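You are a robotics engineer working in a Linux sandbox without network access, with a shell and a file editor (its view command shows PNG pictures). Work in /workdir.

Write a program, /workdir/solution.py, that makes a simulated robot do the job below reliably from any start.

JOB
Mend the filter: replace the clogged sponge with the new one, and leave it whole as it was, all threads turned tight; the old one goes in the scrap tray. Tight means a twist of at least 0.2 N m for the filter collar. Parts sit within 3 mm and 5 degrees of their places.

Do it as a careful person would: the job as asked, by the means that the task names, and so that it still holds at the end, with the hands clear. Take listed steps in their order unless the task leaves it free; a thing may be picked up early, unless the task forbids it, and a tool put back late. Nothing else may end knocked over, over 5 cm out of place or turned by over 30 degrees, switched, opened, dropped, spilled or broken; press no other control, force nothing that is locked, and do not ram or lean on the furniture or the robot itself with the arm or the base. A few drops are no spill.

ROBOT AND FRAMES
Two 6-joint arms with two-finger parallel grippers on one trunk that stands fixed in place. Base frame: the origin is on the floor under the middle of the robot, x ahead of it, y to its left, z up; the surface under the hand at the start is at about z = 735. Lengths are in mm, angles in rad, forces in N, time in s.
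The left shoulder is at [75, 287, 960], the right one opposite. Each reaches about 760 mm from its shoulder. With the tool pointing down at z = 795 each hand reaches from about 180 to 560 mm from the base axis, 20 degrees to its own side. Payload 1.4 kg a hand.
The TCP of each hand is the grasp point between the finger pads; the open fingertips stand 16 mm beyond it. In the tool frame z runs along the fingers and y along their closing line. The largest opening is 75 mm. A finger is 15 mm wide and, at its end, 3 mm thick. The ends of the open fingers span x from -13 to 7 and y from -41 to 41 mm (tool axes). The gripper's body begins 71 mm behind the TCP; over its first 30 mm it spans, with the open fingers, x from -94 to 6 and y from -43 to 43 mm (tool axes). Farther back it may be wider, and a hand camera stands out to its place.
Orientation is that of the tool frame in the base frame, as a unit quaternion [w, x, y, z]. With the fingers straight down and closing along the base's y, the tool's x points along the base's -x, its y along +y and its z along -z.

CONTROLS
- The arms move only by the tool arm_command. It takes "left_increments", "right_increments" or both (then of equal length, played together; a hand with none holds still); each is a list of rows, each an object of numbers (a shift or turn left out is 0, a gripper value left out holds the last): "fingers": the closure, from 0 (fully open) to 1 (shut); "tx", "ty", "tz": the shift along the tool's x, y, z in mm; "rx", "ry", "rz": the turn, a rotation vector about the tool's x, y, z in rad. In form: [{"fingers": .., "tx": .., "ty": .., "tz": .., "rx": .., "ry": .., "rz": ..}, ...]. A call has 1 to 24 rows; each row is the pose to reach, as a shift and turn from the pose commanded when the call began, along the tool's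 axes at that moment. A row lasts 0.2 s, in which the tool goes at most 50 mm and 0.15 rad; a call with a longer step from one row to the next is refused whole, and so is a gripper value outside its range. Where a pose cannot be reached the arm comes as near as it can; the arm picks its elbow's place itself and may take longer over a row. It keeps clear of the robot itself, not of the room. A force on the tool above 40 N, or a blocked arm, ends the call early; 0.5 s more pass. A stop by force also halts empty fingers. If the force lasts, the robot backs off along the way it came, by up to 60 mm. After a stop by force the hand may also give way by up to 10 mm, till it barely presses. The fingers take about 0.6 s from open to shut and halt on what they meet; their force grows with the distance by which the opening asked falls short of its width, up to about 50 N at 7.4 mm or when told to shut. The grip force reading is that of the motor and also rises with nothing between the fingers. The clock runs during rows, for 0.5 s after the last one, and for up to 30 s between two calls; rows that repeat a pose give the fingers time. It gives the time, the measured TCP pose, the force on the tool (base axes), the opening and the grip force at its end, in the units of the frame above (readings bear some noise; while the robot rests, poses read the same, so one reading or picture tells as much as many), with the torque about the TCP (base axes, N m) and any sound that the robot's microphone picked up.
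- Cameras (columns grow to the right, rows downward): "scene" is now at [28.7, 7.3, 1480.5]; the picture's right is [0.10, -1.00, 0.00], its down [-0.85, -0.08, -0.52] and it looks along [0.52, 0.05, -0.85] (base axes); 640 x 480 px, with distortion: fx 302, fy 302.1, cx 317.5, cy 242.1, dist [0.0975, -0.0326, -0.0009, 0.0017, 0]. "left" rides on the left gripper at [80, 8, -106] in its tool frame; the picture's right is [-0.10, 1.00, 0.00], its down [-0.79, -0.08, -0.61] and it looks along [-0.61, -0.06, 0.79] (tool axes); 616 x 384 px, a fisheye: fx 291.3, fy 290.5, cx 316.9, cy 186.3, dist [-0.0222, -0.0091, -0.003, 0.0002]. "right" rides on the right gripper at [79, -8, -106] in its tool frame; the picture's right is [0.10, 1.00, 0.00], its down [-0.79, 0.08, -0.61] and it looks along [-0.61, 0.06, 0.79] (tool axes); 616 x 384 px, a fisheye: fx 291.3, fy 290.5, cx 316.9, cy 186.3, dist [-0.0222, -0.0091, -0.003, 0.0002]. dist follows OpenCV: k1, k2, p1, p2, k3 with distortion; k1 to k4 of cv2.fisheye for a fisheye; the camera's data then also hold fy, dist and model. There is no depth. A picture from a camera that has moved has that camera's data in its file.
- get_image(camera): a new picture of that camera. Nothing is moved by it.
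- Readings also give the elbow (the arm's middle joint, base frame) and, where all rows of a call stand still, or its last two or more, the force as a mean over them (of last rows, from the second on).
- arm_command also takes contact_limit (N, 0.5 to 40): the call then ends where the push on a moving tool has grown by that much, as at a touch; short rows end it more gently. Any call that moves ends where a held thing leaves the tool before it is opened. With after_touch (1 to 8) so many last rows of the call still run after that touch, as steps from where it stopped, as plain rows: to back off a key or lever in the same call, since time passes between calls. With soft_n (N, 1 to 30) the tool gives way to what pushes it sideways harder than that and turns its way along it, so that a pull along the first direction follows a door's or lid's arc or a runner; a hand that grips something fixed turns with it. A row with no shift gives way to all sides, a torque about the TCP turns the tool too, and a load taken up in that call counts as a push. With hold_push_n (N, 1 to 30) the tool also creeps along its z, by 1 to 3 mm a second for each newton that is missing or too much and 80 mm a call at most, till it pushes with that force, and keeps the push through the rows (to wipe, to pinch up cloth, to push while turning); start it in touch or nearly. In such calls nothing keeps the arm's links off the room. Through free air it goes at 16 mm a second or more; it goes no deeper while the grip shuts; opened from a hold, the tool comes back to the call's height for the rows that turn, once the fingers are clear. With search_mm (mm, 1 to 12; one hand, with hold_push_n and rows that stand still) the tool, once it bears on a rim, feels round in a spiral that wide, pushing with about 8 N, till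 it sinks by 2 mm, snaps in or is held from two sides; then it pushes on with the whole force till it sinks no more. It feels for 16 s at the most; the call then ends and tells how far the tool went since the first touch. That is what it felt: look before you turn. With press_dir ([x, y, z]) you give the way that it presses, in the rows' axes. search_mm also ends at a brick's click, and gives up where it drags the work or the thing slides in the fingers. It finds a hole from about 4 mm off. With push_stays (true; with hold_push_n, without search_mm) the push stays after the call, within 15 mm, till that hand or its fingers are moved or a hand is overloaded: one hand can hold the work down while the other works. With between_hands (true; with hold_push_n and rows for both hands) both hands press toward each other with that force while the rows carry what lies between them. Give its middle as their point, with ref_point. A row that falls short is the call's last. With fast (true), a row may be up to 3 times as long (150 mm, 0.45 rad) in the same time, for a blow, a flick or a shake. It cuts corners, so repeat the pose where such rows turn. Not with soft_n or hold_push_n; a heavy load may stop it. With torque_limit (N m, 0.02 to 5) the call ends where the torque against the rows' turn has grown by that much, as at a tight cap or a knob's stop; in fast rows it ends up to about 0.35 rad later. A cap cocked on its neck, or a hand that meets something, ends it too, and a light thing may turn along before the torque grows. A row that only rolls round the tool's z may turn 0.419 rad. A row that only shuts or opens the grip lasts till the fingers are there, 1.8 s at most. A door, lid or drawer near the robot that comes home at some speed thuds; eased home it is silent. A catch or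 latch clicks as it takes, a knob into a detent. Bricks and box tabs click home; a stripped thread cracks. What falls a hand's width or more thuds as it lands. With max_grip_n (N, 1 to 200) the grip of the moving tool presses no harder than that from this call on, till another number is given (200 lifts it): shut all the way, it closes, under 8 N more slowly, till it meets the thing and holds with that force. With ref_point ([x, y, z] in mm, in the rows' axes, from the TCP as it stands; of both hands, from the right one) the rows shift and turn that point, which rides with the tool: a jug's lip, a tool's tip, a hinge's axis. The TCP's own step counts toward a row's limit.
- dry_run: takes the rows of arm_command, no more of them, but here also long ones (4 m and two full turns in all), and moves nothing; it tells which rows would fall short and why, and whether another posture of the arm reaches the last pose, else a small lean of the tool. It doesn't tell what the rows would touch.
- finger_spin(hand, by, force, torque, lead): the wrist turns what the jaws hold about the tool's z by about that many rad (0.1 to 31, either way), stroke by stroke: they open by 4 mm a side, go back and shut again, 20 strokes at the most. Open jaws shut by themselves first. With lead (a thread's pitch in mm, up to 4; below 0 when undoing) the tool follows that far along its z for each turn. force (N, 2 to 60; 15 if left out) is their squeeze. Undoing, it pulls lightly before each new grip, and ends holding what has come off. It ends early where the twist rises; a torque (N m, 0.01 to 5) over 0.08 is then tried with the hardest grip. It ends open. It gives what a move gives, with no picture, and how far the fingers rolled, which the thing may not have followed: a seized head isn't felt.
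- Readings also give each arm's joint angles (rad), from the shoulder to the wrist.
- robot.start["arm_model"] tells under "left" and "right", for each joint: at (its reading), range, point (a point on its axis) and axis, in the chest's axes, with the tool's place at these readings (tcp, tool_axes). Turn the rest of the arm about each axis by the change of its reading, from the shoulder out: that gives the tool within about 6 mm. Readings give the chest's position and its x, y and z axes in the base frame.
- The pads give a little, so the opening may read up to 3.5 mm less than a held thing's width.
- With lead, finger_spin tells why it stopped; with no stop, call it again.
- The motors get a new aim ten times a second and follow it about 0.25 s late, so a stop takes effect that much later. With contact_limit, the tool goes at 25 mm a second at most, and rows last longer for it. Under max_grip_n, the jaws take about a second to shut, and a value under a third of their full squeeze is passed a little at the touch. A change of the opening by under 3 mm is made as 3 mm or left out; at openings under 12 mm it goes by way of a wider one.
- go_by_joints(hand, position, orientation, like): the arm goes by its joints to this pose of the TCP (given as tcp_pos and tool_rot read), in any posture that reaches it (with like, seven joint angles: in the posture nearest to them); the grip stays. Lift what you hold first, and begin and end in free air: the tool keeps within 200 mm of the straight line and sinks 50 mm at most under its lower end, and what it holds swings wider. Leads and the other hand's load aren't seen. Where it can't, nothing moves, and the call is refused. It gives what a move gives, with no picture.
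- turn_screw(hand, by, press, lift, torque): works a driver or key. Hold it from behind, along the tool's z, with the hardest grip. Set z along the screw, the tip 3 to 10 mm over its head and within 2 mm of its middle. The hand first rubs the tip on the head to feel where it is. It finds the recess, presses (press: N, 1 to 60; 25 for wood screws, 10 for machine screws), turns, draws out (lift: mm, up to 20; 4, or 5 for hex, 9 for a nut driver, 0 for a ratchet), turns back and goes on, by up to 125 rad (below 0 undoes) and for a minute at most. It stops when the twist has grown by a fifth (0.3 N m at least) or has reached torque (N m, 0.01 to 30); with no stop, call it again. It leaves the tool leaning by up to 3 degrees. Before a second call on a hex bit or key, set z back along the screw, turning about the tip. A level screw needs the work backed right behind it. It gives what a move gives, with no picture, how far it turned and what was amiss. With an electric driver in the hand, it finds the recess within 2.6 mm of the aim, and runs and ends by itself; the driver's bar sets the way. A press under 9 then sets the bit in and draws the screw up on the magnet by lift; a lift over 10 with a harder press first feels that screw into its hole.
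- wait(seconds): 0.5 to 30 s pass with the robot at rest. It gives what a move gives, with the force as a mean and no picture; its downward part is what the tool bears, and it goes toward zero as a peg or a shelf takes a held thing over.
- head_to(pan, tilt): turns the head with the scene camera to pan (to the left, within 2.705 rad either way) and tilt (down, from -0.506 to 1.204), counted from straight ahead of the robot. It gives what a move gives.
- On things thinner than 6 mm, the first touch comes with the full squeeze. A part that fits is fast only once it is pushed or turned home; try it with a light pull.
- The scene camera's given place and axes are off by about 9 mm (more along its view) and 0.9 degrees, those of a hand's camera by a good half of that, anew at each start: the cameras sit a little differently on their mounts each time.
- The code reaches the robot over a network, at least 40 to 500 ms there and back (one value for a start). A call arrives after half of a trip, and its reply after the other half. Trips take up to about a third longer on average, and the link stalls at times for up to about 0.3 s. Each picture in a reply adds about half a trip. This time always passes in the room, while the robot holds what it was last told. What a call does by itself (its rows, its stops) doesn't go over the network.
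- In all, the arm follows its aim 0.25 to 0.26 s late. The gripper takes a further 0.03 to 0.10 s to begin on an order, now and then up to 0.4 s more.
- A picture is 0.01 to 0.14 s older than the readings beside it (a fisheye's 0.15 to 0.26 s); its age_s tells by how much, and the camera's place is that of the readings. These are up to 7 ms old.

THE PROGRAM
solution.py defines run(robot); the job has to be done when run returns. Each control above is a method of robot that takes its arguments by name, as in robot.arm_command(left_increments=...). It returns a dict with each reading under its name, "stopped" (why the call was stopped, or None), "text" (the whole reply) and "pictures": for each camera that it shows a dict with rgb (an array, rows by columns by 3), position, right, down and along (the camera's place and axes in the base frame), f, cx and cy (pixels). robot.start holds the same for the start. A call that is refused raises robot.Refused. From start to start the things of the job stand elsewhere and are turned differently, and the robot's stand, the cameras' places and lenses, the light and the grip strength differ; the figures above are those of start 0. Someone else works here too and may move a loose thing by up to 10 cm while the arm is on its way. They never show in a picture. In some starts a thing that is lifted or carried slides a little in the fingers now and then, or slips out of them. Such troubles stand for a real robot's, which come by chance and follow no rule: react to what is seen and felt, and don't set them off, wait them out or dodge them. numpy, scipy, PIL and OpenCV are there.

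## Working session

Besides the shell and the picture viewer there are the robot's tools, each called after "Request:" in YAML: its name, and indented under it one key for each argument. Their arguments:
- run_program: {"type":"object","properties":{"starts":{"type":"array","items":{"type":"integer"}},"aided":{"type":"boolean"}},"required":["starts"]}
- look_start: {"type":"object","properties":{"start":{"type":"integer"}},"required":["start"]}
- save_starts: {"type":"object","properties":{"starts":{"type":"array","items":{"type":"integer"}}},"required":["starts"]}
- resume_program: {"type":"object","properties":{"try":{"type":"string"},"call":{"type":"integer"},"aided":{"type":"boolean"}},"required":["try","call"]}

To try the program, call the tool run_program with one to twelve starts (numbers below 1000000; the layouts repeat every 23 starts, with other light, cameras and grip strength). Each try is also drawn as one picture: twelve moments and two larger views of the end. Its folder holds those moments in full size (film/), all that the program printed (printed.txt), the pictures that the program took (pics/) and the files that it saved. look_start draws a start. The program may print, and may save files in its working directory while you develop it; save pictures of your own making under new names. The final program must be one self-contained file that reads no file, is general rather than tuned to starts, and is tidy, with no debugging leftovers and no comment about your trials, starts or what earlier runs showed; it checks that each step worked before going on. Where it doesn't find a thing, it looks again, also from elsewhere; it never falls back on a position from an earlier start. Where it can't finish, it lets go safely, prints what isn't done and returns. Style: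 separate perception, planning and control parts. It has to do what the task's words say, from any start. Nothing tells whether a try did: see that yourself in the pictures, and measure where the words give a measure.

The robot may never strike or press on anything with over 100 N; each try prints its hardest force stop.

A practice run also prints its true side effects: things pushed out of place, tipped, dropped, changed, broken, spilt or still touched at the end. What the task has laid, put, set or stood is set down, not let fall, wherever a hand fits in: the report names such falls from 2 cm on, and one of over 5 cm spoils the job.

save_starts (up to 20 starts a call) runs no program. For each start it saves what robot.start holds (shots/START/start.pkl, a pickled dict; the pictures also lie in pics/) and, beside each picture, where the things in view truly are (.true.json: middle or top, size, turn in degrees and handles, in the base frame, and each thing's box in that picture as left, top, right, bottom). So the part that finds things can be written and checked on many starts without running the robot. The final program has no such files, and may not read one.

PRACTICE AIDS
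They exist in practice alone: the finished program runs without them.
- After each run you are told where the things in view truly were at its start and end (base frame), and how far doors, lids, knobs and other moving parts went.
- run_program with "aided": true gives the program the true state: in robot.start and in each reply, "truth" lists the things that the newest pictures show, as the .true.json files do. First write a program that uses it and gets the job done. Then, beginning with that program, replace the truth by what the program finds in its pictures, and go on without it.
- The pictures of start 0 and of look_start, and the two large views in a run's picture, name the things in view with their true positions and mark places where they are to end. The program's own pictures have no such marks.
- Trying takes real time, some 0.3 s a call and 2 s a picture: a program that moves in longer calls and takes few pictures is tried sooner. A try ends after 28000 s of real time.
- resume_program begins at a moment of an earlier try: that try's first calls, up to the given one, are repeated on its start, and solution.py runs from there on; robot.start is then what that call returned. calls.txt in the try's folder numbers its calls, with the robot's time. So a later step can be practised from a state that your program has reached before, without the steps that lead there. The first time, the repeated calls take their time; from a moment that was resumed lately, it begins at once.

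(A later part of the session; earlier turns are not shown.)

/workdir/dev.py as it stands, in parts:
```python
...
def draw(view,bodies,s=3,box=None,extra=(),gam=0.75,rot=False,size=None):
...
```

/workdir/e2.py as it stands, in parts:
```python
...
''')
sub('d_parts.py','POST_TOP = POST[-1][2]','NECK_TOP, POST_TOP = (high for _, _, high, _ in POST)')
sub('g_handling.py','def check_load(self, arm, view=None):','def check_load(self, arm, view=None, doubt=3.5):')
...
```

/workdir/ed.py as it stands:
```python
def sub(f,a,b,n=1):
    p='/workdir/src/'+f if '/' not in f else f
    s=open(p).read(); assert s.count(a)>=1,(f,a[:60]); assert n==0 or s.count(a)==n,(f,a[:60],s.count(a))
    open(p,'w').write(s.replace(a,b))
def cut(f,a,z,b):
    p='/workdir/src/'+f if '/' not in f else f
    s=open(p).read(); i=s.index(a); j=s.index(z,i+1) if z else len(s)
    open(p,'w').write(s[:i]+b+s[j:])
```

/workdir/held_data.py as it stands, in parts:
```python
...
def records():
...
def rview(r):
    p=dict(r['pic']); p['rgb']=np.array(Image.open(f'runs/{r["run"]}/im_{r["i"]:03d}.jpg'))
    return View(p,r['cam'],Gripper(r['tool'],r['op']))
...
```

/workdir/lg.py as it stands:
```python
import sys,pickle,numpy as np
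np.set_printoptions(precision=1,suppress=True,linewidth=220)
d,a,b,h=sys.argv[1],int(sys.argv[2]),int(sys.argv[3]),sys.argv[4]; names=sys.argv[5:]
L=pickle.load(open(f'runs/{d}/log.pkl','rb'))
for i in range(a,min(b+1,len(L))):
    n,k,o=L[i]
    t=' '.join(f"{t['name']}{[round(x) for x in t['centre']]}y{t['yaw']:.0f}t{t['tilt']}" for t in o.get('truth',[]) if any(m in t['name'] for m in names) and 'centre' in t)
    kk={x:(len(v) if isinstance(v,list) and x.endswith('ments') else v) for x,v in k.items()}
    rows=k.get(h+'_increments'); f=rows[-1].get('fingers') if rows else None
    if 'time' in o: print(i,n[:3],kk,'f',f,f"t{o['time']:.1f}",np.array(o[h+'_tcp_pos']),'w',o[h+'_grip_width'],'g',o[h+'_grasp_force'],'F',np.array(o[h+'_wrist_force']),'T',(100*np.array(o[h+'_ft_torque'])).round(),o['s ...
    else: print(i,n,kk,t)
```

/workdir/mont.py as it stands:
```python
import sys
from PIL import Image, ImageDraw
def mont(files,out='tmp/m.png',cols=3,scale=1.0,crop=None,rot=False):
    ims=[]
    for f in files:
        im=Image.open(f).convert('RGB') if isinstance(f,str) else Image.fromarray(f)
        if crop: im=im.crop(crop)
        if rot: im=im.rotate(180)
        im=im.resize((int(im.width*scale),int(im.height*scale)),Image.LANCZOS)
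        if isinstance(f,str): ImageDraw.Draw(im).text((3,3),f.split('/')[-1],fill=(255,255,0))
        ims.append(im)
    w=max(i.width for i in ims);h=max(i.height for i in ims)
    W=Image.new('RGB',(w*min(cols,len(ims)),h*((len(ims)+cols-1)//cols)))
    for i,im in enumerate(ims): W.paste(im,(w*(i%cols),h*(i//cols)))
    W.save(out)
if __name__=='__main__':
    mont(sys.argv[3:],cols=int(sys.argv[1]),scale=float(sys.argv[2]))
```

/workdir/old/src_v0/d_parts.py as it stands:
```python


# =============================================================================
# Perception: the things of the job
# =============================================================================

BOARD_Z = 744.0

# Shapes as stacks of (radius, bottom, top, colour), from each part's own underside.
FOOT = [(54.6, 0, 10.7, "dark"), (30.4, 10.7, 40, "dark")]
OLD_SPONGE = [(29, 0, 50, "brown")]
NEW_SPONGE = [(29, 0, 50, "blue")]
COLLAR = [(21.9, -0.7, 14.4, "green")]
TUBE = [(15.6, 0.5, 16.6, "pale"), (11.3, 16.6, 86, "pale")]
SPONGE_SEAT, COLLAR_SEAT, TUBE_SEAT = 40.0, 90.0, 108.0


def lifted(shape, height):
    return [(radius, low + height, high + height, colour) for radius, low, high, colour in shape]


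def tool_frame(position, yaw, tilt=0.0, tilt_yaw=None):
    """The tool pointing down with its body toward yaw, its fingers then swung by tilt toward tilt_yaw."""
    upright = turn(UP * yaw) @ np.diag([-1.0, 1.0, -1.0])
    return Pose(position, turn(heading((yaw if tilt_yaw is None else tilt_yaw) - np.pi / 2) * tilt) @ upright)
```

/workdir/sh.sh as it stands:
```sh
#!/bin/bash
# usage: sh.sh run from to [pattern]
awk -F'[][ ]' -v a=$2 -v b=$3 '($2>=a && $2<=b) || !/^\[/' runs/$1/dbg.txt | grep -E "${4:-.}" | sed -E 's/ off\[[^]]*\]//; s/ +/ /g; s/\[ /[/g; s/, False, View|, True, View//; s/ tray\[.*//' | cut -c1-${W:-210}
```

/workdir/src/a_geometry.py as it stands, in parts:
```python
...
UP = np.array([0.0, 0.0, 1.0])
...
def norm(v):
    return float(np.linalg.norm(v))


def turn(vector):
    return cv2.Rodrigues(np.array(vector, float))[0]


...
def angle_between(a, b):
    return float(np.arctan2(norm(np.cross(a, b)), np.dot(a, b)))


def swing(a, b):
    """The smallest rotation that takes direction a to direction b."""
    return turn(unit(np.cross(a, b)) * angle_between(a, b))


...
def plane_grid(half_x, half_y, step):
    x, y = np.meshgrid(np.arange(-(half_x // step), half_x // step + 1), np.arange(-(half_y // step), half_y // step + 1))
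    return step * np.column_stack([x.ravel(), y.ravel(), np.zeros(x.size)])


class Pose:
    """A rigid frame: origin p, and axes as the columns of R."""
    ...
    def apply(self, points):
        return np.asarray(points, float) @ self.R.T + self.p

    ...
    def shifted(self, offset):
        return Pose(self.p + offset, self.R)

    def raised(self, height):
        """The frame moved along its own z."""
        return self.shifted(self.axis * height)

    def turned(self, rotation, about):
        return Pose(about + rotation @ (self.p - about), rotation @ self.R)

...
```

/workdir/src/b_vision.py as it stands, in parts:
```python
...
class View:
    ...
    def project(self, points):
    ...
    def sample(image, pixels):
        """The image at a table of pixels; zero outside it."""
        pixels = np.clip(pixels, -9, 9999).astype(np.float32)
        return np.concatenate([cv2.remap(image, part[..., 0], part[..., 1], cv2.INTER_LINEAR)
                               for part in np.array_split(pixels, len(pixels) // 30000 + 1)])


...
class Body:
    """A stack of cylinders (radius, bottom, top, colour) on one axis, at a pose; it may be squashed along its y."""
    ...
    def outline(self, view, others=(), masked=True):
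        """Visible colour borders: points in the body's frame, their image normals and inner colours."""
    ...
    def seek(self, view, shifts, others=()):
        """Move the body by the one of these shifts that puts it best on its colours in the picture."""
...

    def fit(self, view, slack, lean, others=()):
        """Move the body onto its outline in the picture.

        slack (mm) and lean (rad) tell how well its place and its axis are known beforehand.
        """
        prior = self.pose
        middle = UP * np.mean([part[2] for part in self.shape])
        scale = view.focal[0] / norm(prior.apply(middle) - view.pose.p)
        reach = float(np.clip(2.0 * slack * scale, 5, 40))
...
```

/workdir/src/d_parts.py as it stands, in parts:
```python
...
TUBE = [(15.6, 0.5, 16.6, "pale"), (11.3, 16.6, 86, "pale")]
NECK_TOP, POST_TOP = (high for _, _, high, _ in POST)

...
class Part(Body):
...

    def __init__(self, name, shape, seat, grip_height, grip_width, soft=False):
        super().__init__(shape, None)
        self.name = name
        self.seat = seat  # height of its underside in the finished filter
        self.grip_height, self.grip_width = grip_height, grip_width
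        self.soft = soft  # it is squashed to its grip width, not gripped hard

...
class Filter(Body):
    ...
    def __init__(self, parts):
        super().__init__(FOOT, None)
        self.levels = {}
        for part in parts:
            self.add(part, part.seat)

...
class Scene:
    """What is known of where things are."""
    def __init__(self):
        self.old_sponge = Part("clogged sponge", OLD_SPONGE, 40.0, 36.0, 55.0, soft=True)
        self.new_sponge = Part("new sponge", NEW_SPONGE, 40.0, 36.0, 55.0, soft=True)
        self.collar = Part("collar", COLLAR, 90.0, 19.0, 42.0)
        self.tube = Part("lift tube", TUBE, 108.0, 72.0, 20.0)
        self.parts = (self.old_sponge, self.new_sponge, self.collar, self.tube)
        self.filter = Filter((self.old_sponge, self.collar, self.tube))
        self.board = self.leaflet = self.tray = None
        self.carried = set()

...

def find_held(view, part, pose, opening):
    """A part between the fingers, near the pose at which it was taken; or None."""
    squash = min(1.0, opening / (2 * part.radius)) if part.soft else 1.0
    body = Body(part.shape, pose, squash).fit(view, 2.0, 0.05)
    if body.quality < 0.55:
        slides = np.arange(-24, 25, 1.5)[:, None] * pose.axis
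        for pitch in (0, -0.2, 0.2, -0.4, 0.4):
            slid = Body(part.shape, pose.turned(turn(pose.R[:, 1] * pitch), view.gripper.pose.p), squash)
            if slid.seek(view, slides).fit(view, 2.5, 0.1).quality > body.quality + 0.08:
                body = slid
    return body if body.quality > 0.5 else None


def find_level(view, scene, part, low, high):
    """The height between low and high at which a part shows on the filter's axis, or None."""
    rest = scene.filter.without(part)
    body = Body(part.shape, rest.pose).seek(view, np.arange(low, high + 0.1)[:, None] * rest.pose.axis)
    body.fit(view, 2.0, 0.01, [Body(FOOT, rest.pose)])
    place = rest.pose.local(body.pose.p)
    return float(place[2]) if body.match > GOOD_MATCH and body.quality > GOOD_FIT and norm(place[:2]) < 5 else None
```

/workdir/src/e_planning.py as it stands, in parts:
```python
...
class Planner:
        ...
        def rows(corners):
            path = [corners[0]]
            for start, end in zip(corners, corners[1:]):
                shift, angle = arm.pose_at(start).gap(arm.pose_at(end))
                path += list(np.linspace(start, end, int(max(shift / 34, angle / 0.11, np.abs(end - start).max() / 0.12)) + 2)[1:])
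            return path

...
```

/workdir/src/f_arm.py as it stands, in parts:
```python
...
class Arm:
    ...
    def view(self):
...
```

```bash
cd /workdir; ./py - <<'EOF'
from ed import *
sub('d_parts.py','''NECK_TOP, POST_TOP =''','''# The hard parts from close by, with their top face and its bore, which show in any light.
COLLAR_DETAIL = [(22.3, 0, 4.2, "green"), (19.9, 4.2, 16.6, "green"), (20.0, 16.6, 16.7, "face"),
                 (12.9, 16.7, 16.8, "bore")]
TUBE_DETAIL = [(15.3, 0, 16.1, "pale"), (11.0, 16.1, 84.8, "pale"), (11.1, 84.8, 84.9, "face"),
               (8.6, 84.9, 85.0, "bore")]
NECK_TOP, POST_TOP =''')
sub('d_parts.py','''grip_height, grip_width, soft=False):
        super().__init__(shape, None)
''','''grip_height, grip_width, detail=None, soft=False):
        super().__init__(shape, None)
        self.detail = detail or shape
''')
sub('d_parts.py','90.0, 19.0, 42.0)','90.0, 19.0, 42.0, COLLAR_DETAIL)')
sub('d_parts.py','108.0, 72.0, 20.0)','108.0, 72.0, 20.0, TUBE_DETAIL)')
cut('d_parts.py','def find_held','def find_level','''def find_held(view, part, pose, opening):
    """A part between the fingers, near the pose at which it was taken; or None."""
    squash = min(1.0, opening / (2 * part.radius)) if part.soft else 1.0
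    sure, fair = (0.55, 0.5) if part.soft else (0.72, 0.62)

    def fitted(start, slack, lean):
        return Body(part.detail, start, squash).fit(view, slack, lean).fit(view, 2.0, 0.05)

    body = fitted(pose, 1.5, 0.03)
    slides = np.arange(-24, 25, 1.5)[:, None] * pose.axis
    for pitch in (0, -0.12, 0.12, -0.25, 0.25, -0.4, 0.4):
        if body.quality > sure:
            break
        start = pose.turned(turn(pose.R[:, 1] * pitch), view.gripper.pose.p)
        slid = fitted(Body(part.shape, start, squash).seek(view, slides).pose, 3.0, 0.1)
        if slid.quality > body.quality + 0.04:
            body = slid
    return body if body.quality > fair else None


''')
EOF
cat > t_held.py <<'EOF'
from held_data import *
import time
R=records(); sc=Scene(); P={p.name:p for p in sc.parts}
name=sys.argv[1]; rng=np.random.default_rng(0); rows=[]; bad=[]
TN={'collar':'filter collar'}
S=[r for r in R if r['name']==name]
for r in S:
    v=rview(r); t=time.time(); b=find_held(v,P[name],r['prior'],r['op']); dt=time.time()-t
    T=r['truth'].get(TN.get(name,name))
    if b is None: print('none',r['run'],r['i'],T and T['tilt']); bad.append(draw(v,[Body(P[name].detail,r['prior'])],size=230)); continue
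    tilt=np.degrees(angle_between(UP,b.pose.axis))
    if b.quality<0.7 or (T and abs(tilt-T['tilt'])>3.5): print('low',r['run'],r['i'],round(b.quality,2),round(tilt,1),T and T['tilt']); bad.append(draw(v,[b],size=230))
    for k in range(2):
        pr=b.pose.raised(rng.uniform(-12,12)).shifted(r['prior'].R[:,0]*rng.uniform(-3,3)); pr=pr.turned(turn(r['prior'].R[:,1]*rng.uniform(-.2,.2)),r['tool'].p)
        pr=Pose(pr.p,swing(r['prior'].axis,pr.axis)@r['prior'].R)
        c=find_held(v,P[name],pr,r['op'])
        rows.append((b.quality,dt,*( (c.quality,norm(c.pose.p-b.pose.p),np.degrees(angle_between(c.pose.axis,b.pose.axis))) if c else (0,-1,-1))))
A=np.array(rows); print(name,len(A),'q',np.percentile(A[:,0],[0,10,50]),'dt',A[:,1].max(),'none',(A[:,3]<0).sum(),'wrong',((A[:,3]>2)|(A[:,4]>3)).sum())
print(A[(A[:,3]>2)|(A[:,4]>3)][:20])
if bad: mont(bad[:24],out=f'tmp/{name[0]}.png',cols=6)
EOF
(./py t_held.py collar > tmp/c.txt 2>&1 &  ./py t_held.py 'lift tube' > tmp/l.txt 2>&1; wait); cat tmp/c.txt tmp/l.txt
```

```text
none 021_start66 236 7
collar 170 q [0.75 0.78 0.8 ] dt 0.22331762313842773 none 2 wrong 0
[]
low 019_start11 39 0.7 11.0 11
low 021_start51 41 0.68 1.1 1
low 021_start53 42 0.69 3.2 3
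low 021_start57 480 0.66 28.4 28
low 021_start60 32 0.67 3.5 4
none 021_start60 311 8
none 021_start60 315 12
none 021_start60 321 10
none 021_start60 323 10
none 021_start60 325 10
none 021_start60 332 10
low 021_start60 338 0.66 10.2 11
none 021_start60 342 10
none 021_start60 346 8
none 021_start60 348 10
none 021_start60 350 11
none 021_start60 352 11
none 021_start60 359 25
low 021_start60 365 0.66 21.5 17
low 021_start60 369 0.65 11.2 16
none 021_start60 373 11
low 021_start60 377 0.65 8.6 13
none 021_start60 386 13
none 021_start60 390 15
lift tube 168 q [0.65 0.7  0.77] dt 0.46897220611572266 none 17 wrong 14
[[ 0.8   0.08  0.64  5.38  8.94]
 [ 0.77  0.09  0.75  2.5   1.12]
 [ 0.74  0.09  0.63  2.86  5.1 ]
 [ 0.8   0.08  0.64 14.06  5.06]
 [ 0.82  0.09  0.62  6.67  8.23]
 [ 0.82  0.09  0.64 10.89  4.91]
 [ 0.77  0.47  0.77  1.89  7.21]
 [ 0.76  0.08  0.66  2.55  0.54]
 [ 0.65  0.37  0.76  7.82  3.54]
 [ 0.8   0.09  0.73  2.61  4.4 ]
 [ 0.79  0.09  0.72  5.66  8.79]
 [ 0.81  0.08  0.63  9.22  6.78]
 [ 0.81  0.08  0.63  8.97  7.43]
 [ 0.82  0.08  0.64  7.95  7.94]]
```

```bash
cd /workdir; ./py - <<'EOF'
from ed import *
sub('b_vision.py','''    def fit(self, view, slack, lean, others=()):''','''    def snap(self, view, shifts):
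        """Move the body by the one of these shifts that puts most of its outline on edges of any colour."""
        points, normals, _ = self.outline(view)
        self.match = 0.0
        if len(points) < 12:
            return self
        thinned = slice(None, None, len(points) // 150 + 1)
        pixels = view.project(self.pose.apply(points[thinned]) + shifts[:, None])
        inner, outer = (view.sample(view.colour, pixels + side * normals[thinned]) for side in (-2.0, 2.0))
        step = ((inner - outer) ** 2).sum(axis=2) / ((inner + outer).mean(axis=2) + 0.3) ** 2
        score = (step / (step + 0.1 ** 2)).mean(axis=1)
        self.pose, self.match = self.pose.shifted(shifts[score.argmax()]), float(score.max())
        return self

    def fit(self, view, slack, lean, others=()):''')
cut('d_parts.py','def find_held','def find_level','''def find_held(view, part, pose, opening):
    """A part between the fingers, near the pose at which it was taken; or None."""
    squash = min(1.0, opening / (2 * part.radius)) if part.soft else 1.0
    body = Body(part.detail, pose, squash).fit(view, 1.5, 0.03).fit(view, 1.5, 0.05)
    tool = view.gripper.pose
    slides = plane_grid(7, 22, 1.2) @ np.array([pose.R[:, 0], pose.axis, UP])
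    guesses = [Body(part.detail, pose.turned(turn(tool.R[:, 1] * pitch), tool.p), squash).snap(view, slides)
               for pitch in np.arange(-0.42, 0.43, 0.06)]
    for guess in sorted(guesses, key=lambda guess: -guess.match)[:4]:
        if guess.fit(view, 1.5, 0.05).fit(view, 1.5, 0.05).quality > body.quality + 0.04:
            body = guess
    return body if body.quality > (0.5 if part.soft else 0.62) else None


''')
EOF
(./py t_held.py collar > tmp/c.txt 2>&1 &  ./py t_held.py 'lift tube' > tmp/l.txt 2>&1; wait); cat tmp/c.txt tmp/l.txt
```

```text
collar 172 q [0.75 0.78 0.8 ] dt 0.44607067108154297 none 0 wrong 0
[]
low 019_start11 39 0.7 11.0 11
low 021_start51 41 0.68 1.1 1
low 021_start53 42 0.69 3.1 3
low 021_start57 480 0.66 28.4 28
low 021_start60 32 0.67 3.5 4
low 021_start60 311 0.7 7.6 8
low 021_start60 319 0.7 5.0 6
low 021_start60 321 0.68 9.5 10
low 021_start60 323 0.68 9.9 10
low 021_start60 325 0.69 8.9 10
low 021_start60 332 0.67 9.3 10
low 021_start60 338 0.66 10.5 11
low 021_start60 342 0.64 7.7 10
low 021_start60 346 0.7 7.4 8
low 021_start60 348 0.69 9.7 10
low 021_start60 350 0.69 10.3 11
low 021_start60 352 0.68 9.7 11
none 021_start60 359 25
low 021_start60 373 0.64 6.5 11
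low 021_start60 377 0.65 17.8 13
low 021_start60 379 0.69 11.5 13
low 021_start60 386 0.63 17.6 13
low 021_start60 390 0.69 16.0 15
lift tube 196 q [0.63 0.68 0.76] dt 0.4243886470794678 none 0 wrong 8
[[ 0.76  0.38  0.78  2.07  3.04]
 [ 0.76  0.38  0.78  2.07  3.04]
 [ 0.64  0.35  0.75  7.8   3.63]
 [ 0.64  0.35  0.76  7.44  3.55]
 [ 0.69  0.35  0.77  3.51  0.84]
 [ 0.69  0.35  0.77  3.81  0.91]
 [ 0.63  0.35  0.76 11.9   5.4 ]
 [ 0.63  0.35  0.62  9.91  8.39]]
```

```bash
cd /workdir; (./py t_held.py 'new sponge' > tmp/c.txt 2>&1 &  ./py t_held.py 'clogged sponge' > tmp/l.txt 2>&1; wait); grep -v '^low' tmp/c.txt tmp/l.txt | cut -d: -f2; grep -c low tmp/c.txt; grep '^low' tmp/c.txt | awk '{printf "%s/%s q%s %s|%s  ", substr($2,10),$3,$4,$5,$6}'
```

```text
none 019_start2 197 19
new sponge 168 q [0.53 0.75 0.86] dt 0.4013690948486328 none 0 wrong 0
[]
clogged sponge 48 q [0.71 0.72 0.82] dt 0.3911900520324707 none 0 wrong 0
[]
5
0/222 q0.84 4.7|1  0/250 q0.74 10.6|6  0/252 q0.53 1.6|1  46/194 q0.86 4.9|1  57/214 q0.75 4.5|0  
```

View /workdir/tmp/n.png

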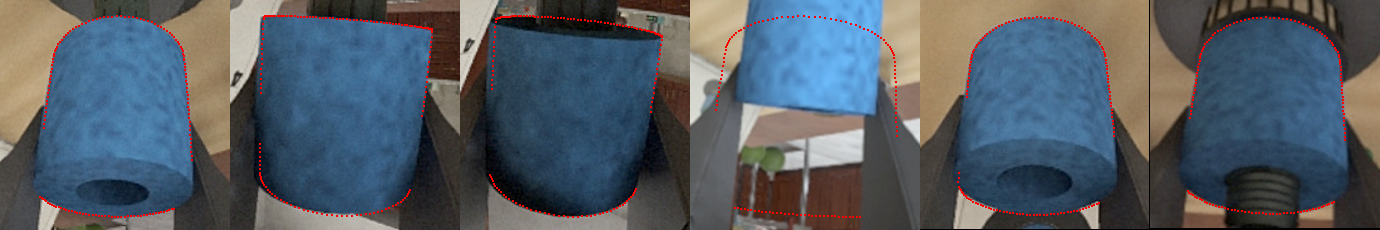

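```bash
cd /workdir; W=230 ./sh.sh 021_start48 185 192 | sed -n '/\[185/,$p' | head -14; grep -n TROUBLE runs/021_start{46,48,53,64}/dbg.txt; grep -n "TEXT" runs/021_start{46,64,66}/dbg.txt | cut -c1-330 | head -30
```

```text
runs/021_start46/dbg.txt:91:[145 306s]   TROUBLE in take : the clogged sponge slipped out of the fingers
runs/021_start48/dbg.txt:16:[15 36s]    TROUBLE in settle : a pose was out of reach
runs/021_start48/dbg.txt:137:[191 415s]   TROUBLE in thread_on : the new sponge slipped out of the fingers
runs/021_start64/dbg.txt:139:[191 433s]   TROUBLE in clasp : stopped in row 1 (left hand): the force on the tool passed its limit at 40 N (the readings are from after the stop); the commanded pose is now the measured one
runs/021_start46/dbg.txt:24:[33 72s]   TEXT ['heard: pop']
runs/021_start46/dbg.txt:89:[143 302s]   TEXT ['stopped in row 2 (left hand): the held thing left the tool; the commanded pose is now the measured one']
runs/021_start46/dbg.txt:110:[166 341s]   TEXT ['stopped in row 2 (left hand): the held thing left the tool; the commanded pose is now the measured one']
runs/021_start46/dbg.txt:268:[373 746s]  TEXT ['heard: snap']
runs/021_start64/dbg.txt:23:[29 72s]   TEXT ['heard: pop']
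runs/021_start64/dbg.txt:86:[130 305s]   TEXT ['stopped in row 2 (left hand): the held thing left the tool; the commanded pose is now the measured one']
runs/021_start64/dbg.txt:107:[155 359s]   TEXT ['stopped in row 2 (right hand): the held thing left the tool; the commanded pose is now the measured one']
runs/021_start64/dbg.txt:138:[191 433s]   TEXT ['stopped in row 1 (left hand): the force on the tool passed its limit at 40 N (the readings are from after the stop); the commanded pose is now the measured one']
runs/021_start64/dbg.txt:269:[359 793s]  TEXT ['heard: snap']
runs/021_start66/dbg.txt:25:[33 71s]   TEXT ['heard: pop']
runs/021_start66/dbg.txt:113:[171 347s]   TEXT ['stopped in row 2 (right hand): the held thing left the tool; the commanded pose is now the measured one']
runs/021_start66/dbg.txt:146:[207 407s]   TEXT ['stopped in row 1 (right hand): the force on the tool passed its limit at 40 N (the readings are from after the stop); the commanded pose is now the measured one']
```

```bash
cd /workdir; sed -n 128,146p runs/021_start48/dbg.txt | cut -c1-220; sed -n 82,93p runs/021_start46/dbg.txt | cut -c1-220; ./py lg.py 021_start46 141 147 left clogged foot | cut -c1-260; sed -n 130,139p runs/021_start64/dbg.txt | cut -c1-200; ./py lg.py 021_start64 187 192 left collar | cut -c1-260; ./py lg.py 021_start66 203 208 right collar | cut -c1-260; ./py mont.py 3 0.75 runs/021_start48/im_189.jpg runs/021_start48/im_191.jpg runs/021_start46/im_141.jpg runs/021_start46/im_145.jpg runs/021_start46/im_146.jpg 2>&1 | tail -1; ls runs/021_start46/im_14* runs/021_start48/im_1[89]*
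```

```text
[179 392s]   held new sponge w 53.3 q0.88 [-0.3  0.4  0.2]/[ 0.2 -0.5] rel[  0.4   1.7 153. ] true[ -1.   2. 153.] new[339,-87,897]y103t1
[182 399s]   = settle([360.6 -83.2 933.3]/[11.2  8.1], 0.80) err [-1.6 -0.2 -1.5] 0.011
[183 399s]   = sight(right, filter, 6.00, True, View) ok Body([362.8 -81.6 744.6]/[0.6 0.5] m0.91 q0.87) -> [364.  -80.8 744.5] sh[20.3  7.5] foot[340,-89,805]y-111t0
[183 399s]   held new sponge w 53.3 q0.88 [-0.1  0.4 -0. ]/[ 0.3 -0.4] rel[ -2.4  -0.6 150.4] true[ -3.   0. 150.] new[337,-89,894]y103t1
[186 406s]   = settle([361.5 -82.6 933.3]/[11.5  8.2], 0.80) err [-0.5 -0.7 -1.7] 0.007
[187 406s]   = sight(right, filter, 6.00, True, View) ok Body([364.3 -80.2 744.8]/[ 0.3 -0. ] m0.91 q0.87) -> [364.8 -80.4 744.6] sh[20.3  7.5] foot[340,-89,805]y-111t0
[187 406s]   held new sponge w 53.3 q0.88 [0.  0.4 0. ]/[-0.1 -0.4] rel[ -0.9  -1.1 150.1] true[ -1.   0. 150.] new[339,-89,894]y102t1
[189 410s]   held new sponge w 53.3 q0.88 [-0.7  0.4 -0.1]/[ 0.8 -0.4] rel[  0.5   0.8 122.9] true[  1.   1. 123.] new[341,-88,867]y102t1
[189 410s]   = load_height(right) 97.8 r [362.8 -81.3 904.3] F[-2.5 -2.7 -0.6] T[4 0 8] w53.3 g0.5 foot[340,-89,805]y-111t0 new[341,-88,867]y102t1
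[191 415s]   TROUBLE in thread_on : the new sponge slipped out of the fingers
[191 415s] recover()
[195 421s]  retrieve(new sponge)
[195 421s]   inspect(left, filter)
[198 432s]    = sight(left, filter, 135.00) ok Body([365.5 -78.8 743.4]/[-0.2  0.4] m0.76 q0.76) -> [364.8 -80.4 743.5] sh[22.3  7.8] foot[340,-89,805]y-111t0
[198 432s]   level new sponge 41.67 m0.89 q0.83 [-1.   0.5 41.7] foot[340,-89,805]y-111t0 new[339,-89,809]y103t0
[198 432s] fit_new_sponge()
[198 432s] fit_collar()
[198 432s]  = transfer(collar, (0.25, 0.12, 0.36)) (right, [-3.5  0.  19. ]/[14.2  0. ])
[198 432s]  inspect(right, collar)
[131 281s]  = transfer(clogged sponge, (0.25, 0.40, 0.55, 0.70, 0.85, 0.10)) (left, [-3.5  0.  36. ]/[14.2  0. ])
[131 281s]  take(left, clogged sponge, [-3.5  0.  36. ]/[14.2  0. ])
[133 284s]   = sight(left, filter, 24.00, False, View) ok Body([442.9  45.2 744.1]/[-0.   0.1] m0.80 q0.78) -> [442.6  44.5 744.1] sh[28.3  2.5] foot[431,47,805]y-50t0
[137 293s]   = settle([439.7  46.4 820.1]/[11.8 -7.9], 1.50) err [ 0.1 -0.1 -1.5] 0.005
[138 293s]   = sight(left, filter, 6.00) ok Body([442.1  41.8 743.5]/[-0.6  0.5] m0.78 q0.72) -> [441.   42.8 743.6] sh[28.3  2.5] foot[431,47,805]y-50t0
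[141 299s]   = settle([438.1  44.8 819.6]/[11.8 -7.9], 1.50) err [-0.5 -2.2  0.7] 0.006
[142 299s]   = sight(left, filter, 6.00) ok Body([441.3  43.  743.7]/[-0.4  0.3] m0.77 q0.72) -> [440.5  43.5 743.7] sh[28.3  2.5] foot[431,47,805]y-50t0
[143 302s]   TEXT ['stopped in row 2 (left hand): the held thing left the tool; the commanded pose is now the measured one']
[143 302s]   = clasp(left, clogged sponge) l [438.   44.3 820.7] F[ 1.  -0.7  0.9] T[-1  9 -3] w53.0 g1.4
[145 306s]   TROUBLE in take : the clogged sponge slipped out of the fingers
[145 306s] recover()
[148 309s]  retrieve(clogged sponge)
141 arm {'left_increments': 8} f None t299.3 [427.2  27.7 823.2] w 74.9 g 0.0 F [-0.8  0.6  1.3] T [-3.  3.  0.]  filter foot[431, 47, 805]y-50t0 clogged sponge[432, 46, 809]y-63t0
142 get_image {'camera': 'left'} filter foot[431, 47, 805]y-50t0 clogged sponge[432, 46, 809]y-63t0
143 arm {'left_increments': 2, 'max_grip_n': 2.0} f 0.2666666666666667 t301.8 [428.   29.2 823.5] w 53.0 g 1.4 F [ 1.  -0.7  0.9] T [-1.  9. -3.] stopped in row 2 (left hand): the held thing left the tool; the commanded pose is now the measured one filter foot
144 arm {'left_increments': 19} f None t306.2 [428.1  30.3 926.5] w 55.0 g 0.0 F [ 2.  -1.2 -0.6] T [ 0. -4.  2.]  filter foot[420, 53, 805]y-49t0 clogged sponge[420, 54, 809]y-66t0
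145 get_image {'camera': 'left'} filter foot[420, 53, 805]y-49t0 clogged sponge[420, 54, 809]y-66t0
146 get_image {'camera': 'left'} filter foot[420, 53, 805]y-49t0 clogged sponge[420, 54, 809]y-66t0
147 arm {'left_increments': 2} f None t307.4 [427.8  30.2 925.3] w 55.0 g 0.0 F [-3.7  3.  -1.9] T [-2. -6.  1.]  filter foot[420, 53, 805]y-49t0 clogged sponge[420, 54, 809]y-66t0
[179 405s]  = transfer(collar, (0.25, 0.12, 0.36)) (left, [-3.5  0.  19. ]/[14.2  0. ])
[179 405s]  inspect(left, collar)
[183 418s]   = sight(left, collar, 135.00) ok Body([345.4 -41.8 742.8]/[-0.1 -0.2] m0.92 q0.85) -> [346.6 -41.1 743.3] sh[-5.8  2.1] collar[355,-34,752]y-73t0
[183 418s]  = transfer(collar, (0.25, 0.12, 0.36)) (left, [-3.5  0.  19. ]/[14.2  0. ])
[183 418s]  take(left, collar, [-3.5  0.  19. ]/[14.2  0. ])
[185 422s]   = sight(left, collar, 24.00, False, View) ok Body([345.  -39.  746.6]/[ 0.8 -1. ] m0.94 q0.70) -> [346.6 -41.1 746.1] sh[-5.1  1. ] collar[355,-34,752]y-73t0
[189 432s]   = settle([344.3 -38.4 765.1]/[  9.1 -10.9], 1.50) err [-0.1 -1.  -0.1] 0.002
[190 432s]   = sight(left, collar, 6.00) ok Body([345.7 -41.3 745.9]/[ 0.6 -0.2] m0.94 q0.67) -> [346.4 -41.9 745.4] sh[-5.1  1. ] collar[355,-34,752]y-73t0
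[191 433s]   TEXT ['stopped in row 1 (left hand): the force on the tool passed its limit at 40 N (the readings are from after the stop); the commanded pose is now the measured one']
[191 433s]   TROUBLE in clasp : stopped in row 1 (left hand): the force on the tool passed its limit at 40 N (the readings are from after the stop); the commanded pose is now the measured one
187 arm {'left_increments': 8} f None t426.7 [353.6 -41.  770.9] w 72.1 g 0.1 F [-4.3  3.7 -0.1] T [-1. -6.  9.]  filter collar[355, -34, 752]y-73t0
188 arm {'left_increments': 8} f None t429.1 [356.1 -42.8 769.5] w 72.1 g 0.1 F [-1.6  0.7  1. ] T [ 2. -1.  3.]  filter collar[355, -34, 752]y-73t0
189 arm {'left_increments': 8} f None t431.5 [354.  -42.9 768.5] w 72.1 g 0.0 F [-3.5  2.8  1.3] T [ 0. -9.  6.]  filter collar[355, -34, 752]y-73t0
190 get_image {'camera': 'left'} filter collar[355, -34, 752]y-73t0
191 arm {'left_increments': 2, 'max_grip_n': 200.0} f 1.0 t433.1 [354.4 -44.2 771. ] w 43.5 g 0.0 F [ 2.  -2.1 -0.2] T [4. 1. 2.] stopped in row 1 (left hand): the force on the tool passed its limit at 40 N (the readings are from after the stop); the commanded
192 arm {'left_increments': 2} f None t434.3 [354.5 -44.  770.9] w 43.5 g 0.0 F [0.3 0.  0.7] T [ 4.  0. -3.]  filter collar[356, -35, 752]y-73t0
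203 arm {'right_increments': 8} f None t401.4 [296.6 -85.5 760. ] w 71.5 g 0.0 F [-4.9 -5.2 26. ] T [ 6. 11.  5.]  filter collar[295, -87, 752]y-38t0
204 arm {'right_increments': 8} f None t403.5 [295.8 -85.9 758.6] w 71.5 g 0.1 F [-4.6 -7.  30.6] T [26. 41.  7.]  filter collar[295, -87, 752]y-38t0
205 arm {'right_increments': 8} f None t405.7 [294.9 -86.6 756.5] w 71.5 g 0.0 F [-3.9 -8.1 34.5] T [37. 48. 11.]  filter collar[295, -87, 752]y-38t0
206 get_image {'camera': 'right'} filter collar[295, -87, 752]y-38t0
207 arm {'right_increments': 2, 'max_grip_n': 200.0} f 1.0 t406.9 [300.3 -76.4 761.3] w 33.4 g 0.0 F [-1.8  0.6  4.6] T [ -8. -12.   1.] stopped in row 1 (right hand): the force on the tool passed its limit at 40 N (the readings are from after the stop); the c
208 arm {'right_increments': 2} f None t407.8 [300.3 -76.4 761.4] w 33.6 g 0.1 F [-1.5 -0.1  3.4] T [ 3. -7. -3.]  filter collar[261, -107, 752]y15t0
FileNotFoundError: [Errno 2] No such file or directory: 'runs/021_start46/im_141.jpg'
runs/021_start46/im_142.jpg
runs/021_start46/im_145.jpg
runs/021_start46/im_146.jpg
runs/021_start48/im_183.jpg
runs/021_start48/im_187.jpg
runs/021_start48/im_189.jpg
runs/021_start48/im_191.jpg
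runs/021_start48/im_192.jpg
runs/021_start48/im_198.jpg
```

```bash
cd /workdir; ./py mont.py 3 0.75 runs/021_start48/im_189.jpg runs/021_start48/im_191.jpg runs/021_start46/im_142.jpg runs/021_start46/im_145.jpg runs/021_start66/im_206.jpg runs/021_start64/im_190.jpg; sed -n 136,147p runs/021_start66/dbg.txt | cut -c1-200;  ./py lg.py 021_start48 190 192 right new foot | cut -c1-260; ./py lg.py 021_start66 198 203 right collar | cut -c1-200; ./py lg.py 021_start46 149 160 left clogged foot | cut -c1-200; grep -h "clasp(.*sponge" runs/021*/dbg.txt | cut -c1-120
```

```text
[193 383s]  = transfer(collar, (0.25, 0.12, 0.36)) (right, [-3.5  0.  19. ]/[14.2  0. ])
[193 383s]  inspect(right, collar)
[195 387s]   = sight(right, collar, 135.00) ok Body([284.5 -75.2 740.3]/[ 0.9 -0.1] m0.85 q0.83) -> [288.3 -75.  743.2] sh[-15.   12.8] collar[295,-87,752]y-38t0
[195 387s]  = transfer(collar, (0.25, 0.12, 0.36)) (right, [-3.5  0.  19. ]/[14.2  0. ])
[195 387s]  take(right, collar, [-3.5  0.  19. ]/[14.2  0. ])
[197 391s]   = sight(right, collar, 24.00, False, View) ok Body([292.3 -70.3 735.7]/[1.8 9.7] m0.76 q0.60) -> [288.3 -75.  735.9] sh[-18.    5.5] collar[295,-87,752]y-38t0
[201 399s]   = settle([285.8 -77.4 754.9]/[10.1 10. ], 1.50) err [1.2 0.8 6.5] 0.002
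[202 399s]   = sight(right, collar, 6.00) ok Body([287.  -75.6 736.2]/[0.8 7.9] m0.82 q0.59) -> [286.1 -74.9 736.7] sh[-18.    5.5] collar[295,-87,752]y-38t0
[205 406s]   = settle([283.6 -77.3 755.7]/[10.1 10. ], 1.50) err [ 0.1 -0.6  2.6] 0.006
[206 406s]   = sight(right, collar, 6.00) ok Body([284.  -77.  733.1]/[0.6 8.4] m0.82 q0.59) -> [283.1 -76.2 733.6] sh[-18.    5.5] collar[295,-87,752]y-38t0
[207 407s]   TEXT ['stopped in row 1 (right hand): the force on the tool passed its limit at 40 N (the readings are from after the stop); the commanded pose is now the measured one']
[207 407s]   TROUBLE in clasp : stopped in row 1 (right hand): the force on the tool passed its limit at 40 N (the readings are from after the stop); the commanded pose is now the measured one
190 arm {'right_increments': 19} f None t415.4 [336.4 -87.6 843.1] w 53.3 g 0.8 F [-1.8 -1.7  0.7] T [-1.  4.  3.]  filter foot[340, -89, 805]y-111t0 new sponge[339, -89, 809]y103t0
191 get_image {'camera': 'right'} filter foot[340, -89, 805]y-111t0 new sponge[339, -89, 809]y103t0
192 get_image {'camera': 'right'} filter foot[340, -89, 805]y-111t0 new sponge[339, -89, 809]y103t0
198 arm {'right_increments': 5} f None t392.4 [300.2 -83.8 767.2] w 72.0 g 0.2 F [-1.  -0.8  0.9] T [-1.  3.  4.]  filter collar[295, -87, 752]y-38t0
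199 arm {'right_increments': 8} f None t394.6 [298.3 -86.3 760.9] w 72.0 g 0.1 F [-4.9 -2.2  8.4] T [-23. -22. -13.]  filter collar[295, -87, 752]y-38t0
200 arm {'right_increments': 8} f None t396.8 [297.5 -85.8 760.3] w 71.8 g 0.1 F [-5.1 -3.9 14.7] T [ -4. -10.  -6.]  filter collar[295, -87, 752]y-38t0
201 arm {'right_increments': 8} f None t399.0 [297.2 -85.7 760.1] w 71.8 g 0.0 F [-5.9 -4.2 19.6] T [-2.  0. -1.]  filter collar[295, -87, 752]y-38t0
202 get_image {'camera': 'right'} filter collar[295, -87, 752]y-38t0
203 arm {'right_increments': 8} f None t401.4 [296.6 -85.5 760. ] w 71.5 g 0.0 F [-4.9 -5.2 26. ] T [ 6. 11.  5.]  filter collar[295, -87, 752]y-38t0
149 arm {'left_increments': 6} f 0.0 t311.4 [362.8  67.1 979.4] w 74.9 g 0.0 F [ 1.5 -2.1  0.9] T [-1. -3.  0.]  filter foot[420, 53, 805]y-49t0 clogged sponge[420, 54, 809]y-66t0
150 get_image {'camera': 'left'} filter foot[420, 53, 805]y-49t0 clogged sponge[420, 54, 809]y-66t0
151 arm {'left_increments': 10} f 0.0 t315.6 [499.4 226.3 929.6] w 74.9 g 0.0 F [-2.5  1.3 -0.9] T [2. 2. 0.]  filter foot[420, 53, 805]y-49t0 clogged sponge[420, 54, 809]y-66t0
152 get_image {'camera': 'left'} filter foot[420, 53, 805]y-49t0 clogged sponge[420, 54, 809]y-66t0
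153 arm {'left_increments': 10} f 0.0 t319.5 [352.3  72.5 977.2] w 74.9 g 0.0 F [ 3.3 -1.7  0.7] T [-4.  6. -3.]  filter foot[420, 53, 805]y-49t0 clogged sponge[420, 54, 809]y-66t0
154 get_image {'camera': 'left'} filter foot[420, 53, 805]y-49t0 clogged sponge[420, 54, 809]y-66t0
155 arm {'left_increments': 8} f 0.0 t322.7 [413.7  39.2 867. ] w 74.9 g 0.0 F [-1.5  1.  -0.5] T [-1.  2.  2.]  filter foot[420, 53, 805]y-49t0 clogged sponge[420, 54, 809]y-66t0
156 get_image {'camera': 'left'} filter foot[420, 53, 805]y-49t0 clogged sponge[420, 54, 809]y-66t0
157 arm {'left_increments': 6} f None t324.8 [414.3  39.1 836.3] w 74.9 g 0.0 F [-3.1  1.   1.1] T [ 3. -3. -6.]  filter foot[420, 53, 805]y-49t0 clogged sponge[420, 54, 809]y-66t0
158 arm {'left_increments': 8} f None t326.9 [413.8  40.3 821.3] w 74.9 g 0.0 F [-4.3  4.   0.3] T [-8. -3. -3.]  filter foot[420, 53, 805]y-49t0 clogged sponge[420, 54, 809]y-66t0
159 arm {'left_increments': 8} f None t329.1 [416.2  42.  824.7] w 74.9 g 0.1 F [-0.7  0.6  1.1] T [ 3.  8. -4.]  filter foot[420, 53, 805]y-49t0 clogged sponge[420, 54, 809]y-66t0
160 arm {'left_increments': 8} f None t331.2 [416.9  39.3 823.8] w 74.9 g 0.0 F [-1.8  2.1  1.1] T [-1.  4. -2.]  filter foot[420, 53, 805]y-49t0 clogged sponge[420, 54, 809]y-66t0
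[143 302s]   = clasp(left, clogged sponge) l [438.   44.3 820.7] F[ 1.  -0.7  0.9] T[-1  9 -3] w53.0 g1.4
[166 341s]   = clasp(left, clogged sponge) l [425.2  50.8 822.8] F[0.6 0.7 0.4] T[ 4  5 -1] w53.4 g1.0
[192 389s]   = clasp(right, new sponge) r [ 529.6 -159.8  777.8] F[-4.1 -2.   0.2] T[ 5 -2  0] w53.0 g1.1
[148 333s]   = clasp(left, clogged sponge) l [359.7 -74.8 815.1] F[ 1.  -1.2 -0.6] T[ 1  4 -1] w52.8 g6.7
[171 378s]   = clasp(right, new sponge) r [ 476.7 -258.8  778. ] F[-0.2 -0.6 -0.8] T[-2  2  3] w56.2 g0.0
[142 304s]   = clasp(right, clogged sponge) r [ 243.2 -199.6  820.5] F[-1.6  0.4  0.7] T[-4  4 -2] w55.2 g0.3
[132 351s]   = clasp(left, clogged sponge) l [351.7  22.  821.8] F[-0.8  0.   1.8] T[5 7 5] w55.5 g2.4
[153 403s]   = clasp(right, new sponge) r [ 434.4 -151.9  780.2] F[-2.1 -0.8  0.3] T[-1 -5  0] w52.2 g1.1
[172 361s]   = clasp(left, clogged sponge) l [452.2  59.2 820.7] F[-1.   1.9  1.2] T[-2 -3 -4] w54.1 g0.6
[194 405s]   = clasp(right, new sponge) r [ 425.7 -237.6  780.2] F[-0.5  0.2  0.4] T[-2 -4 -1] w55.1 g0.1
[134 305s]   = clasp(right, clogged sponge) r [404.9 -97.6 820.8] F[-0.7  0.1  0.7] T[-4  4 -2] w54.0 g1.3
[158 356s]   = clasp(right, new sponge) r [ 354.4 -302.4  779.3] F[-0.2  0.3  1. ] T[ 0  1 -3] w54.6 g0.0
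[130 305s]   = clasp(left, clogged sponge) l [458.   64.6 819.7] F[-0.9 -0.1  0.7] T[2 7 6] w52.9 g0.9
[155 359s]   = clasp(right, new sponge) r [597.8 -30.2 780.6] F[-0.9  0.4  0.3] T[-8  5 -1] w53.4 g0.7
[148 302s]   = clasp(left, clogged sponge) l [397.5  24.7 820.4] F[ 0.  -0.1  0.3] T[ 2 11 -1] w54.3 g1.0
[171 347s]   = clasp(right, new sponge) r [506.2 -95.3 780. ] F[-2.5 -1.5  0.7] T[-3 -3 -9] w55.0 g0.2
```

View /workdir/tmp/m.png

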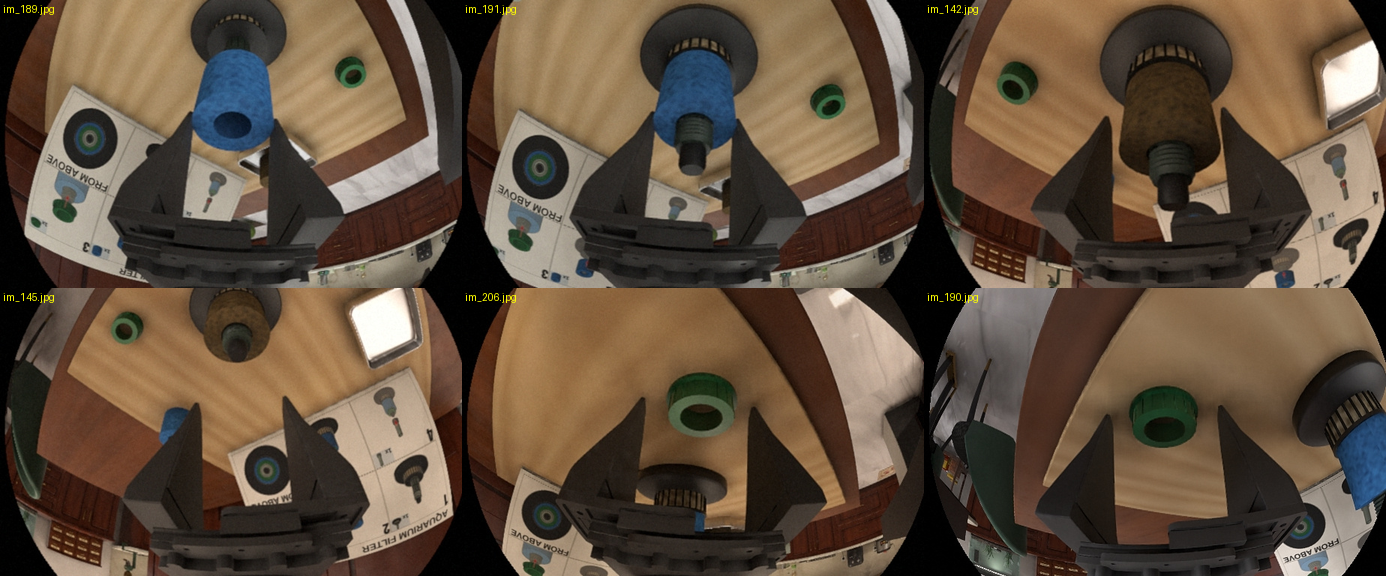

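```bash
cd /workdir; grep -h "as far as" runs/0[12]*/dbg.txt | cut -c1-420 | head -20; ls runs/021_start66 | grep -v im_; grep -n "as far as" -B6 runs/021_start51/dbg.txt | cut -c1-200 | head -50
```

```text
[31] TEXT ['left hand out of reach, approached as far as the arm can: row 4 (row 4: the arm would meet the other arm; short by 6.0 mm and 0.017 rad)', 'stops so far: 1', 'stopped in row 5 (left hand): the arm was blocked (hand on the other arm); the commanded pose is now the measured one']
[57] TEXT ['left hand out of reach, approached as far as the arm can: row 9 (row 9: joint 4 at its end (1 is at the shoulder); short by 8.0 mm and 0.0 rad)']
[58] TEXT ['left hand out of reach, approached as far as the arm can: row 2 (row 2: joint 4 at its end (1 is at the shoulder); short by 0.0 mm and 0.0 rad)']
[60] TEXT ['left hand out of reach, approached as far as the arm can: row 1 (row 1: joint 4 at its end (1 is at the shoulder); short by 0.0 mm and 0.0 rad)']
[62] TEXT ['left hand out of reach, approached as far as the arm can: row 1 (row 1: joint 4 at its end (1 is at the shoulder); short by 0.0 mm and 0.0 rad)']
[196] TEXT ['left hand out of reach, approached as far as the arm can: row 1 (row 1: joint 4 at its end (1 is at the shoulder); short by 20.0 mm and 0.087 rad)', 'stopped in row 2 (left hand): the arm was blocked (hand on something outside); the commanded pose is now the measured one']
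[29] TEXT ['right hand out of reach, approached as far as the arm can: row 3 (row 3: the arm would meet the other arm; short by 13.0 mm and 0.052 rad)']
[42] TEXT ['left hand out of reach, approached as far as the arm can: row 4 (row 4: the arm would meet the other arm; short by 16.0 mm and 0.035 rad)']
[43] TEXT ['left hand out of reach, approached as far as the arm can: row 4 (row 4: the arm would meet the other arm; short by 9.0 mm and 0.017 rad)']
[44] TEXT ['left hand out of reach, approached as far as the arm can: row 4 (row 4: the arm would meet the other arm; short by 10.0 mm and 0.017 rad)']
[46] TEXT ['left hand out of reach, approached as far as the arm can: row 1 (row 1: the arm would meet the other arm; short by 25.0 mm and 0.052 rad)']
[48] TEXT ['left hand out of reach, approached as far as the arm can: row 9 (row 9: joint 6 at its end (1 is at the shoulder); short by 2.0 mm and 0.105 rad)']
[50] TEXT ['left hand out of reach, approached as far as the arm can: row 1 (row 1: joint 6 at its end (1 is at the shoulder); short by 6.0 mm and 0.122 rad)']
[56] TEXT ['left hand out of reach, approached as far as the arm can: row 23 (row 23: the arm would meet the other arm; short by 1.0 mm and 0.087 rad)']
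[57] TEXT ['left hand out of reach, approached as far as the arm can: row 1 (row 1: the arm would meet the other arm; short by 1.0 mm and 0.105 rad)']
[58] TEXT ['left hand out of reach, approached as far as the arm can: row 1 (row 1: the arm would meet the other arm; short by 7.0 mm and 0.105 rad)']
[59] TEXT ["left hand out of reach, approached as far as the arm can: row 1 (row 1: the arm can't take that pose from this posture; short by 0.0 mm and 0.07 rad)"]
[67] TEXT ['left hand out of reach, approached as far as the arm can: row 10 (row 10: the arm would meet the other arm; short by 4.0 mm and 0.14 rad)']
[69] TEXT ['left hand out of reach, approached as far as the arm can: row 14 (row 14: joint 6 at its end (1 is at the shoulder); short by 2.0 mm and 0.122 rad)']
[71] TEXT ['left hand out of reach, approached as far as the arm can: row 1 (row 1: joint 6 at its end (1 is at the shoulder); short by 7.0 mm and 0.122 rad)']
calls.txt
dbg.txt
film
film.png
log.pkl
pics
printed.txt
snaps.pkl
solution.py
vis.pkl
105-[159 339s]   = spot(View, new sponge) True Body([ 173.5 -455.6  743.9]/[0.  1.6] m0.73 q0.68) -> [ 173.6 -455.4  744. ]/[0. 0.]
106-[159 339s]  = transfer(new sponge, (0.25, 0.40, 0.55, 0.70, 0.85, 0.10)) None
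107-[159 339s]  inspect(right, new sponge)
108-[163 353s]   = sight(right, new sponge, 135.00) ok Body([ 167.3 -456.6  745.8]/[0.  0.3] m0.73 q0.63) -> [ 173.6 -455.4  745.1] sh[9.  3.3] new[169,-448,769]y60t0
109-[163 353s]  = transfer(new sponge, (0.25, 0.40, 0.55, 0.70, 0.85, 0.10)) (right, [-3.5  0.  36. ]/[22.3  0. ])
110-[163 353s]  take(right, new sponge, [-3.5  0.  36. ]/[22.3  0. ])
111:[165 361s]   TEXT ["right hand out of reach, approached as far as the arm can: row 9 (row 9: the arm would meet the robot's body; short by 5.0 mm and 0.035 rad)"]
--
118-[170 372s]  = transfer(new sponge, (0.25, 0.40, 0.55, 0.70, 0.85, 0.10)) None
119-[170 372s]  rearrange(new sponge)
120-[170 372s]   = rearrangement(new sponge) (right, [-2.  0. 36.]/[-24.9  -0. ], [ 173.6 -455.4  744.8]/[0. 0.], [ 265.1 -377.9  744. ]/[0. 0.])
121-[170 372s]   inspect(right, new sponge)
122-[172 376s]    = sight(right, new sponge, 135.00) ok Body([ 173.5 -455.   745.3]/[-0.1  0.3] m0.70 q0.63) -> [ 173.6 -455.4  744.9] sh[8.8 0.8] new[169,-448,769]y60t0
123-[172 376s]   take(right, new sponge, [-2.  0. 36.]/[-24.9  -0. ], [ 173.6 -455.4  744.9]/[0. 0.])
124:[173 379s]    TEXT ["right hand out of reach, approached as far as the arm can: row 9 (row 9: the arm would meet the robot's body; short by 3.0 mm and 0.017 rad)"]
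--
131-[177 386s]  = transfer(new sponge, (0.25, 0.40, 0.55, 0.70, 0.85, 0.10)) None
132-[177 386s]  rearrange(new sponge)
133-[177 386s]   = rearrangement(new sponge) (right, [-2.  0. 36.]/[-24.9  -0. ], [ 173.6 -455.4  744.3]/[0. 0.], [ 265.1 -377.9  744. ]/[0. 0.])
134-[177 386s]   inspect(right, new sponge)
135-[179 391s]    = sight(right, new sponge, 135.00) ok Body([ 174.1 -454.9  744.3]/[0.1 0.7] m0.69 q0.62) -> [ 173.6 -455.4  744.3] sh[9.3 1.1] new[169,-448,769]y60t0
136-[179 391s]   take(right, new sponge, [-2.  0. 36.]/[-24.9  -0. ], [ 173.6 -455.4  744.3]/[0. 0.])
137:[180 394s]    TEXT ["right hand out of reach, approached as far as the arm can: row 9 (row 9: the arm would meet the robot's body; short by 5.0 mm and 0.017 rad)"]
```

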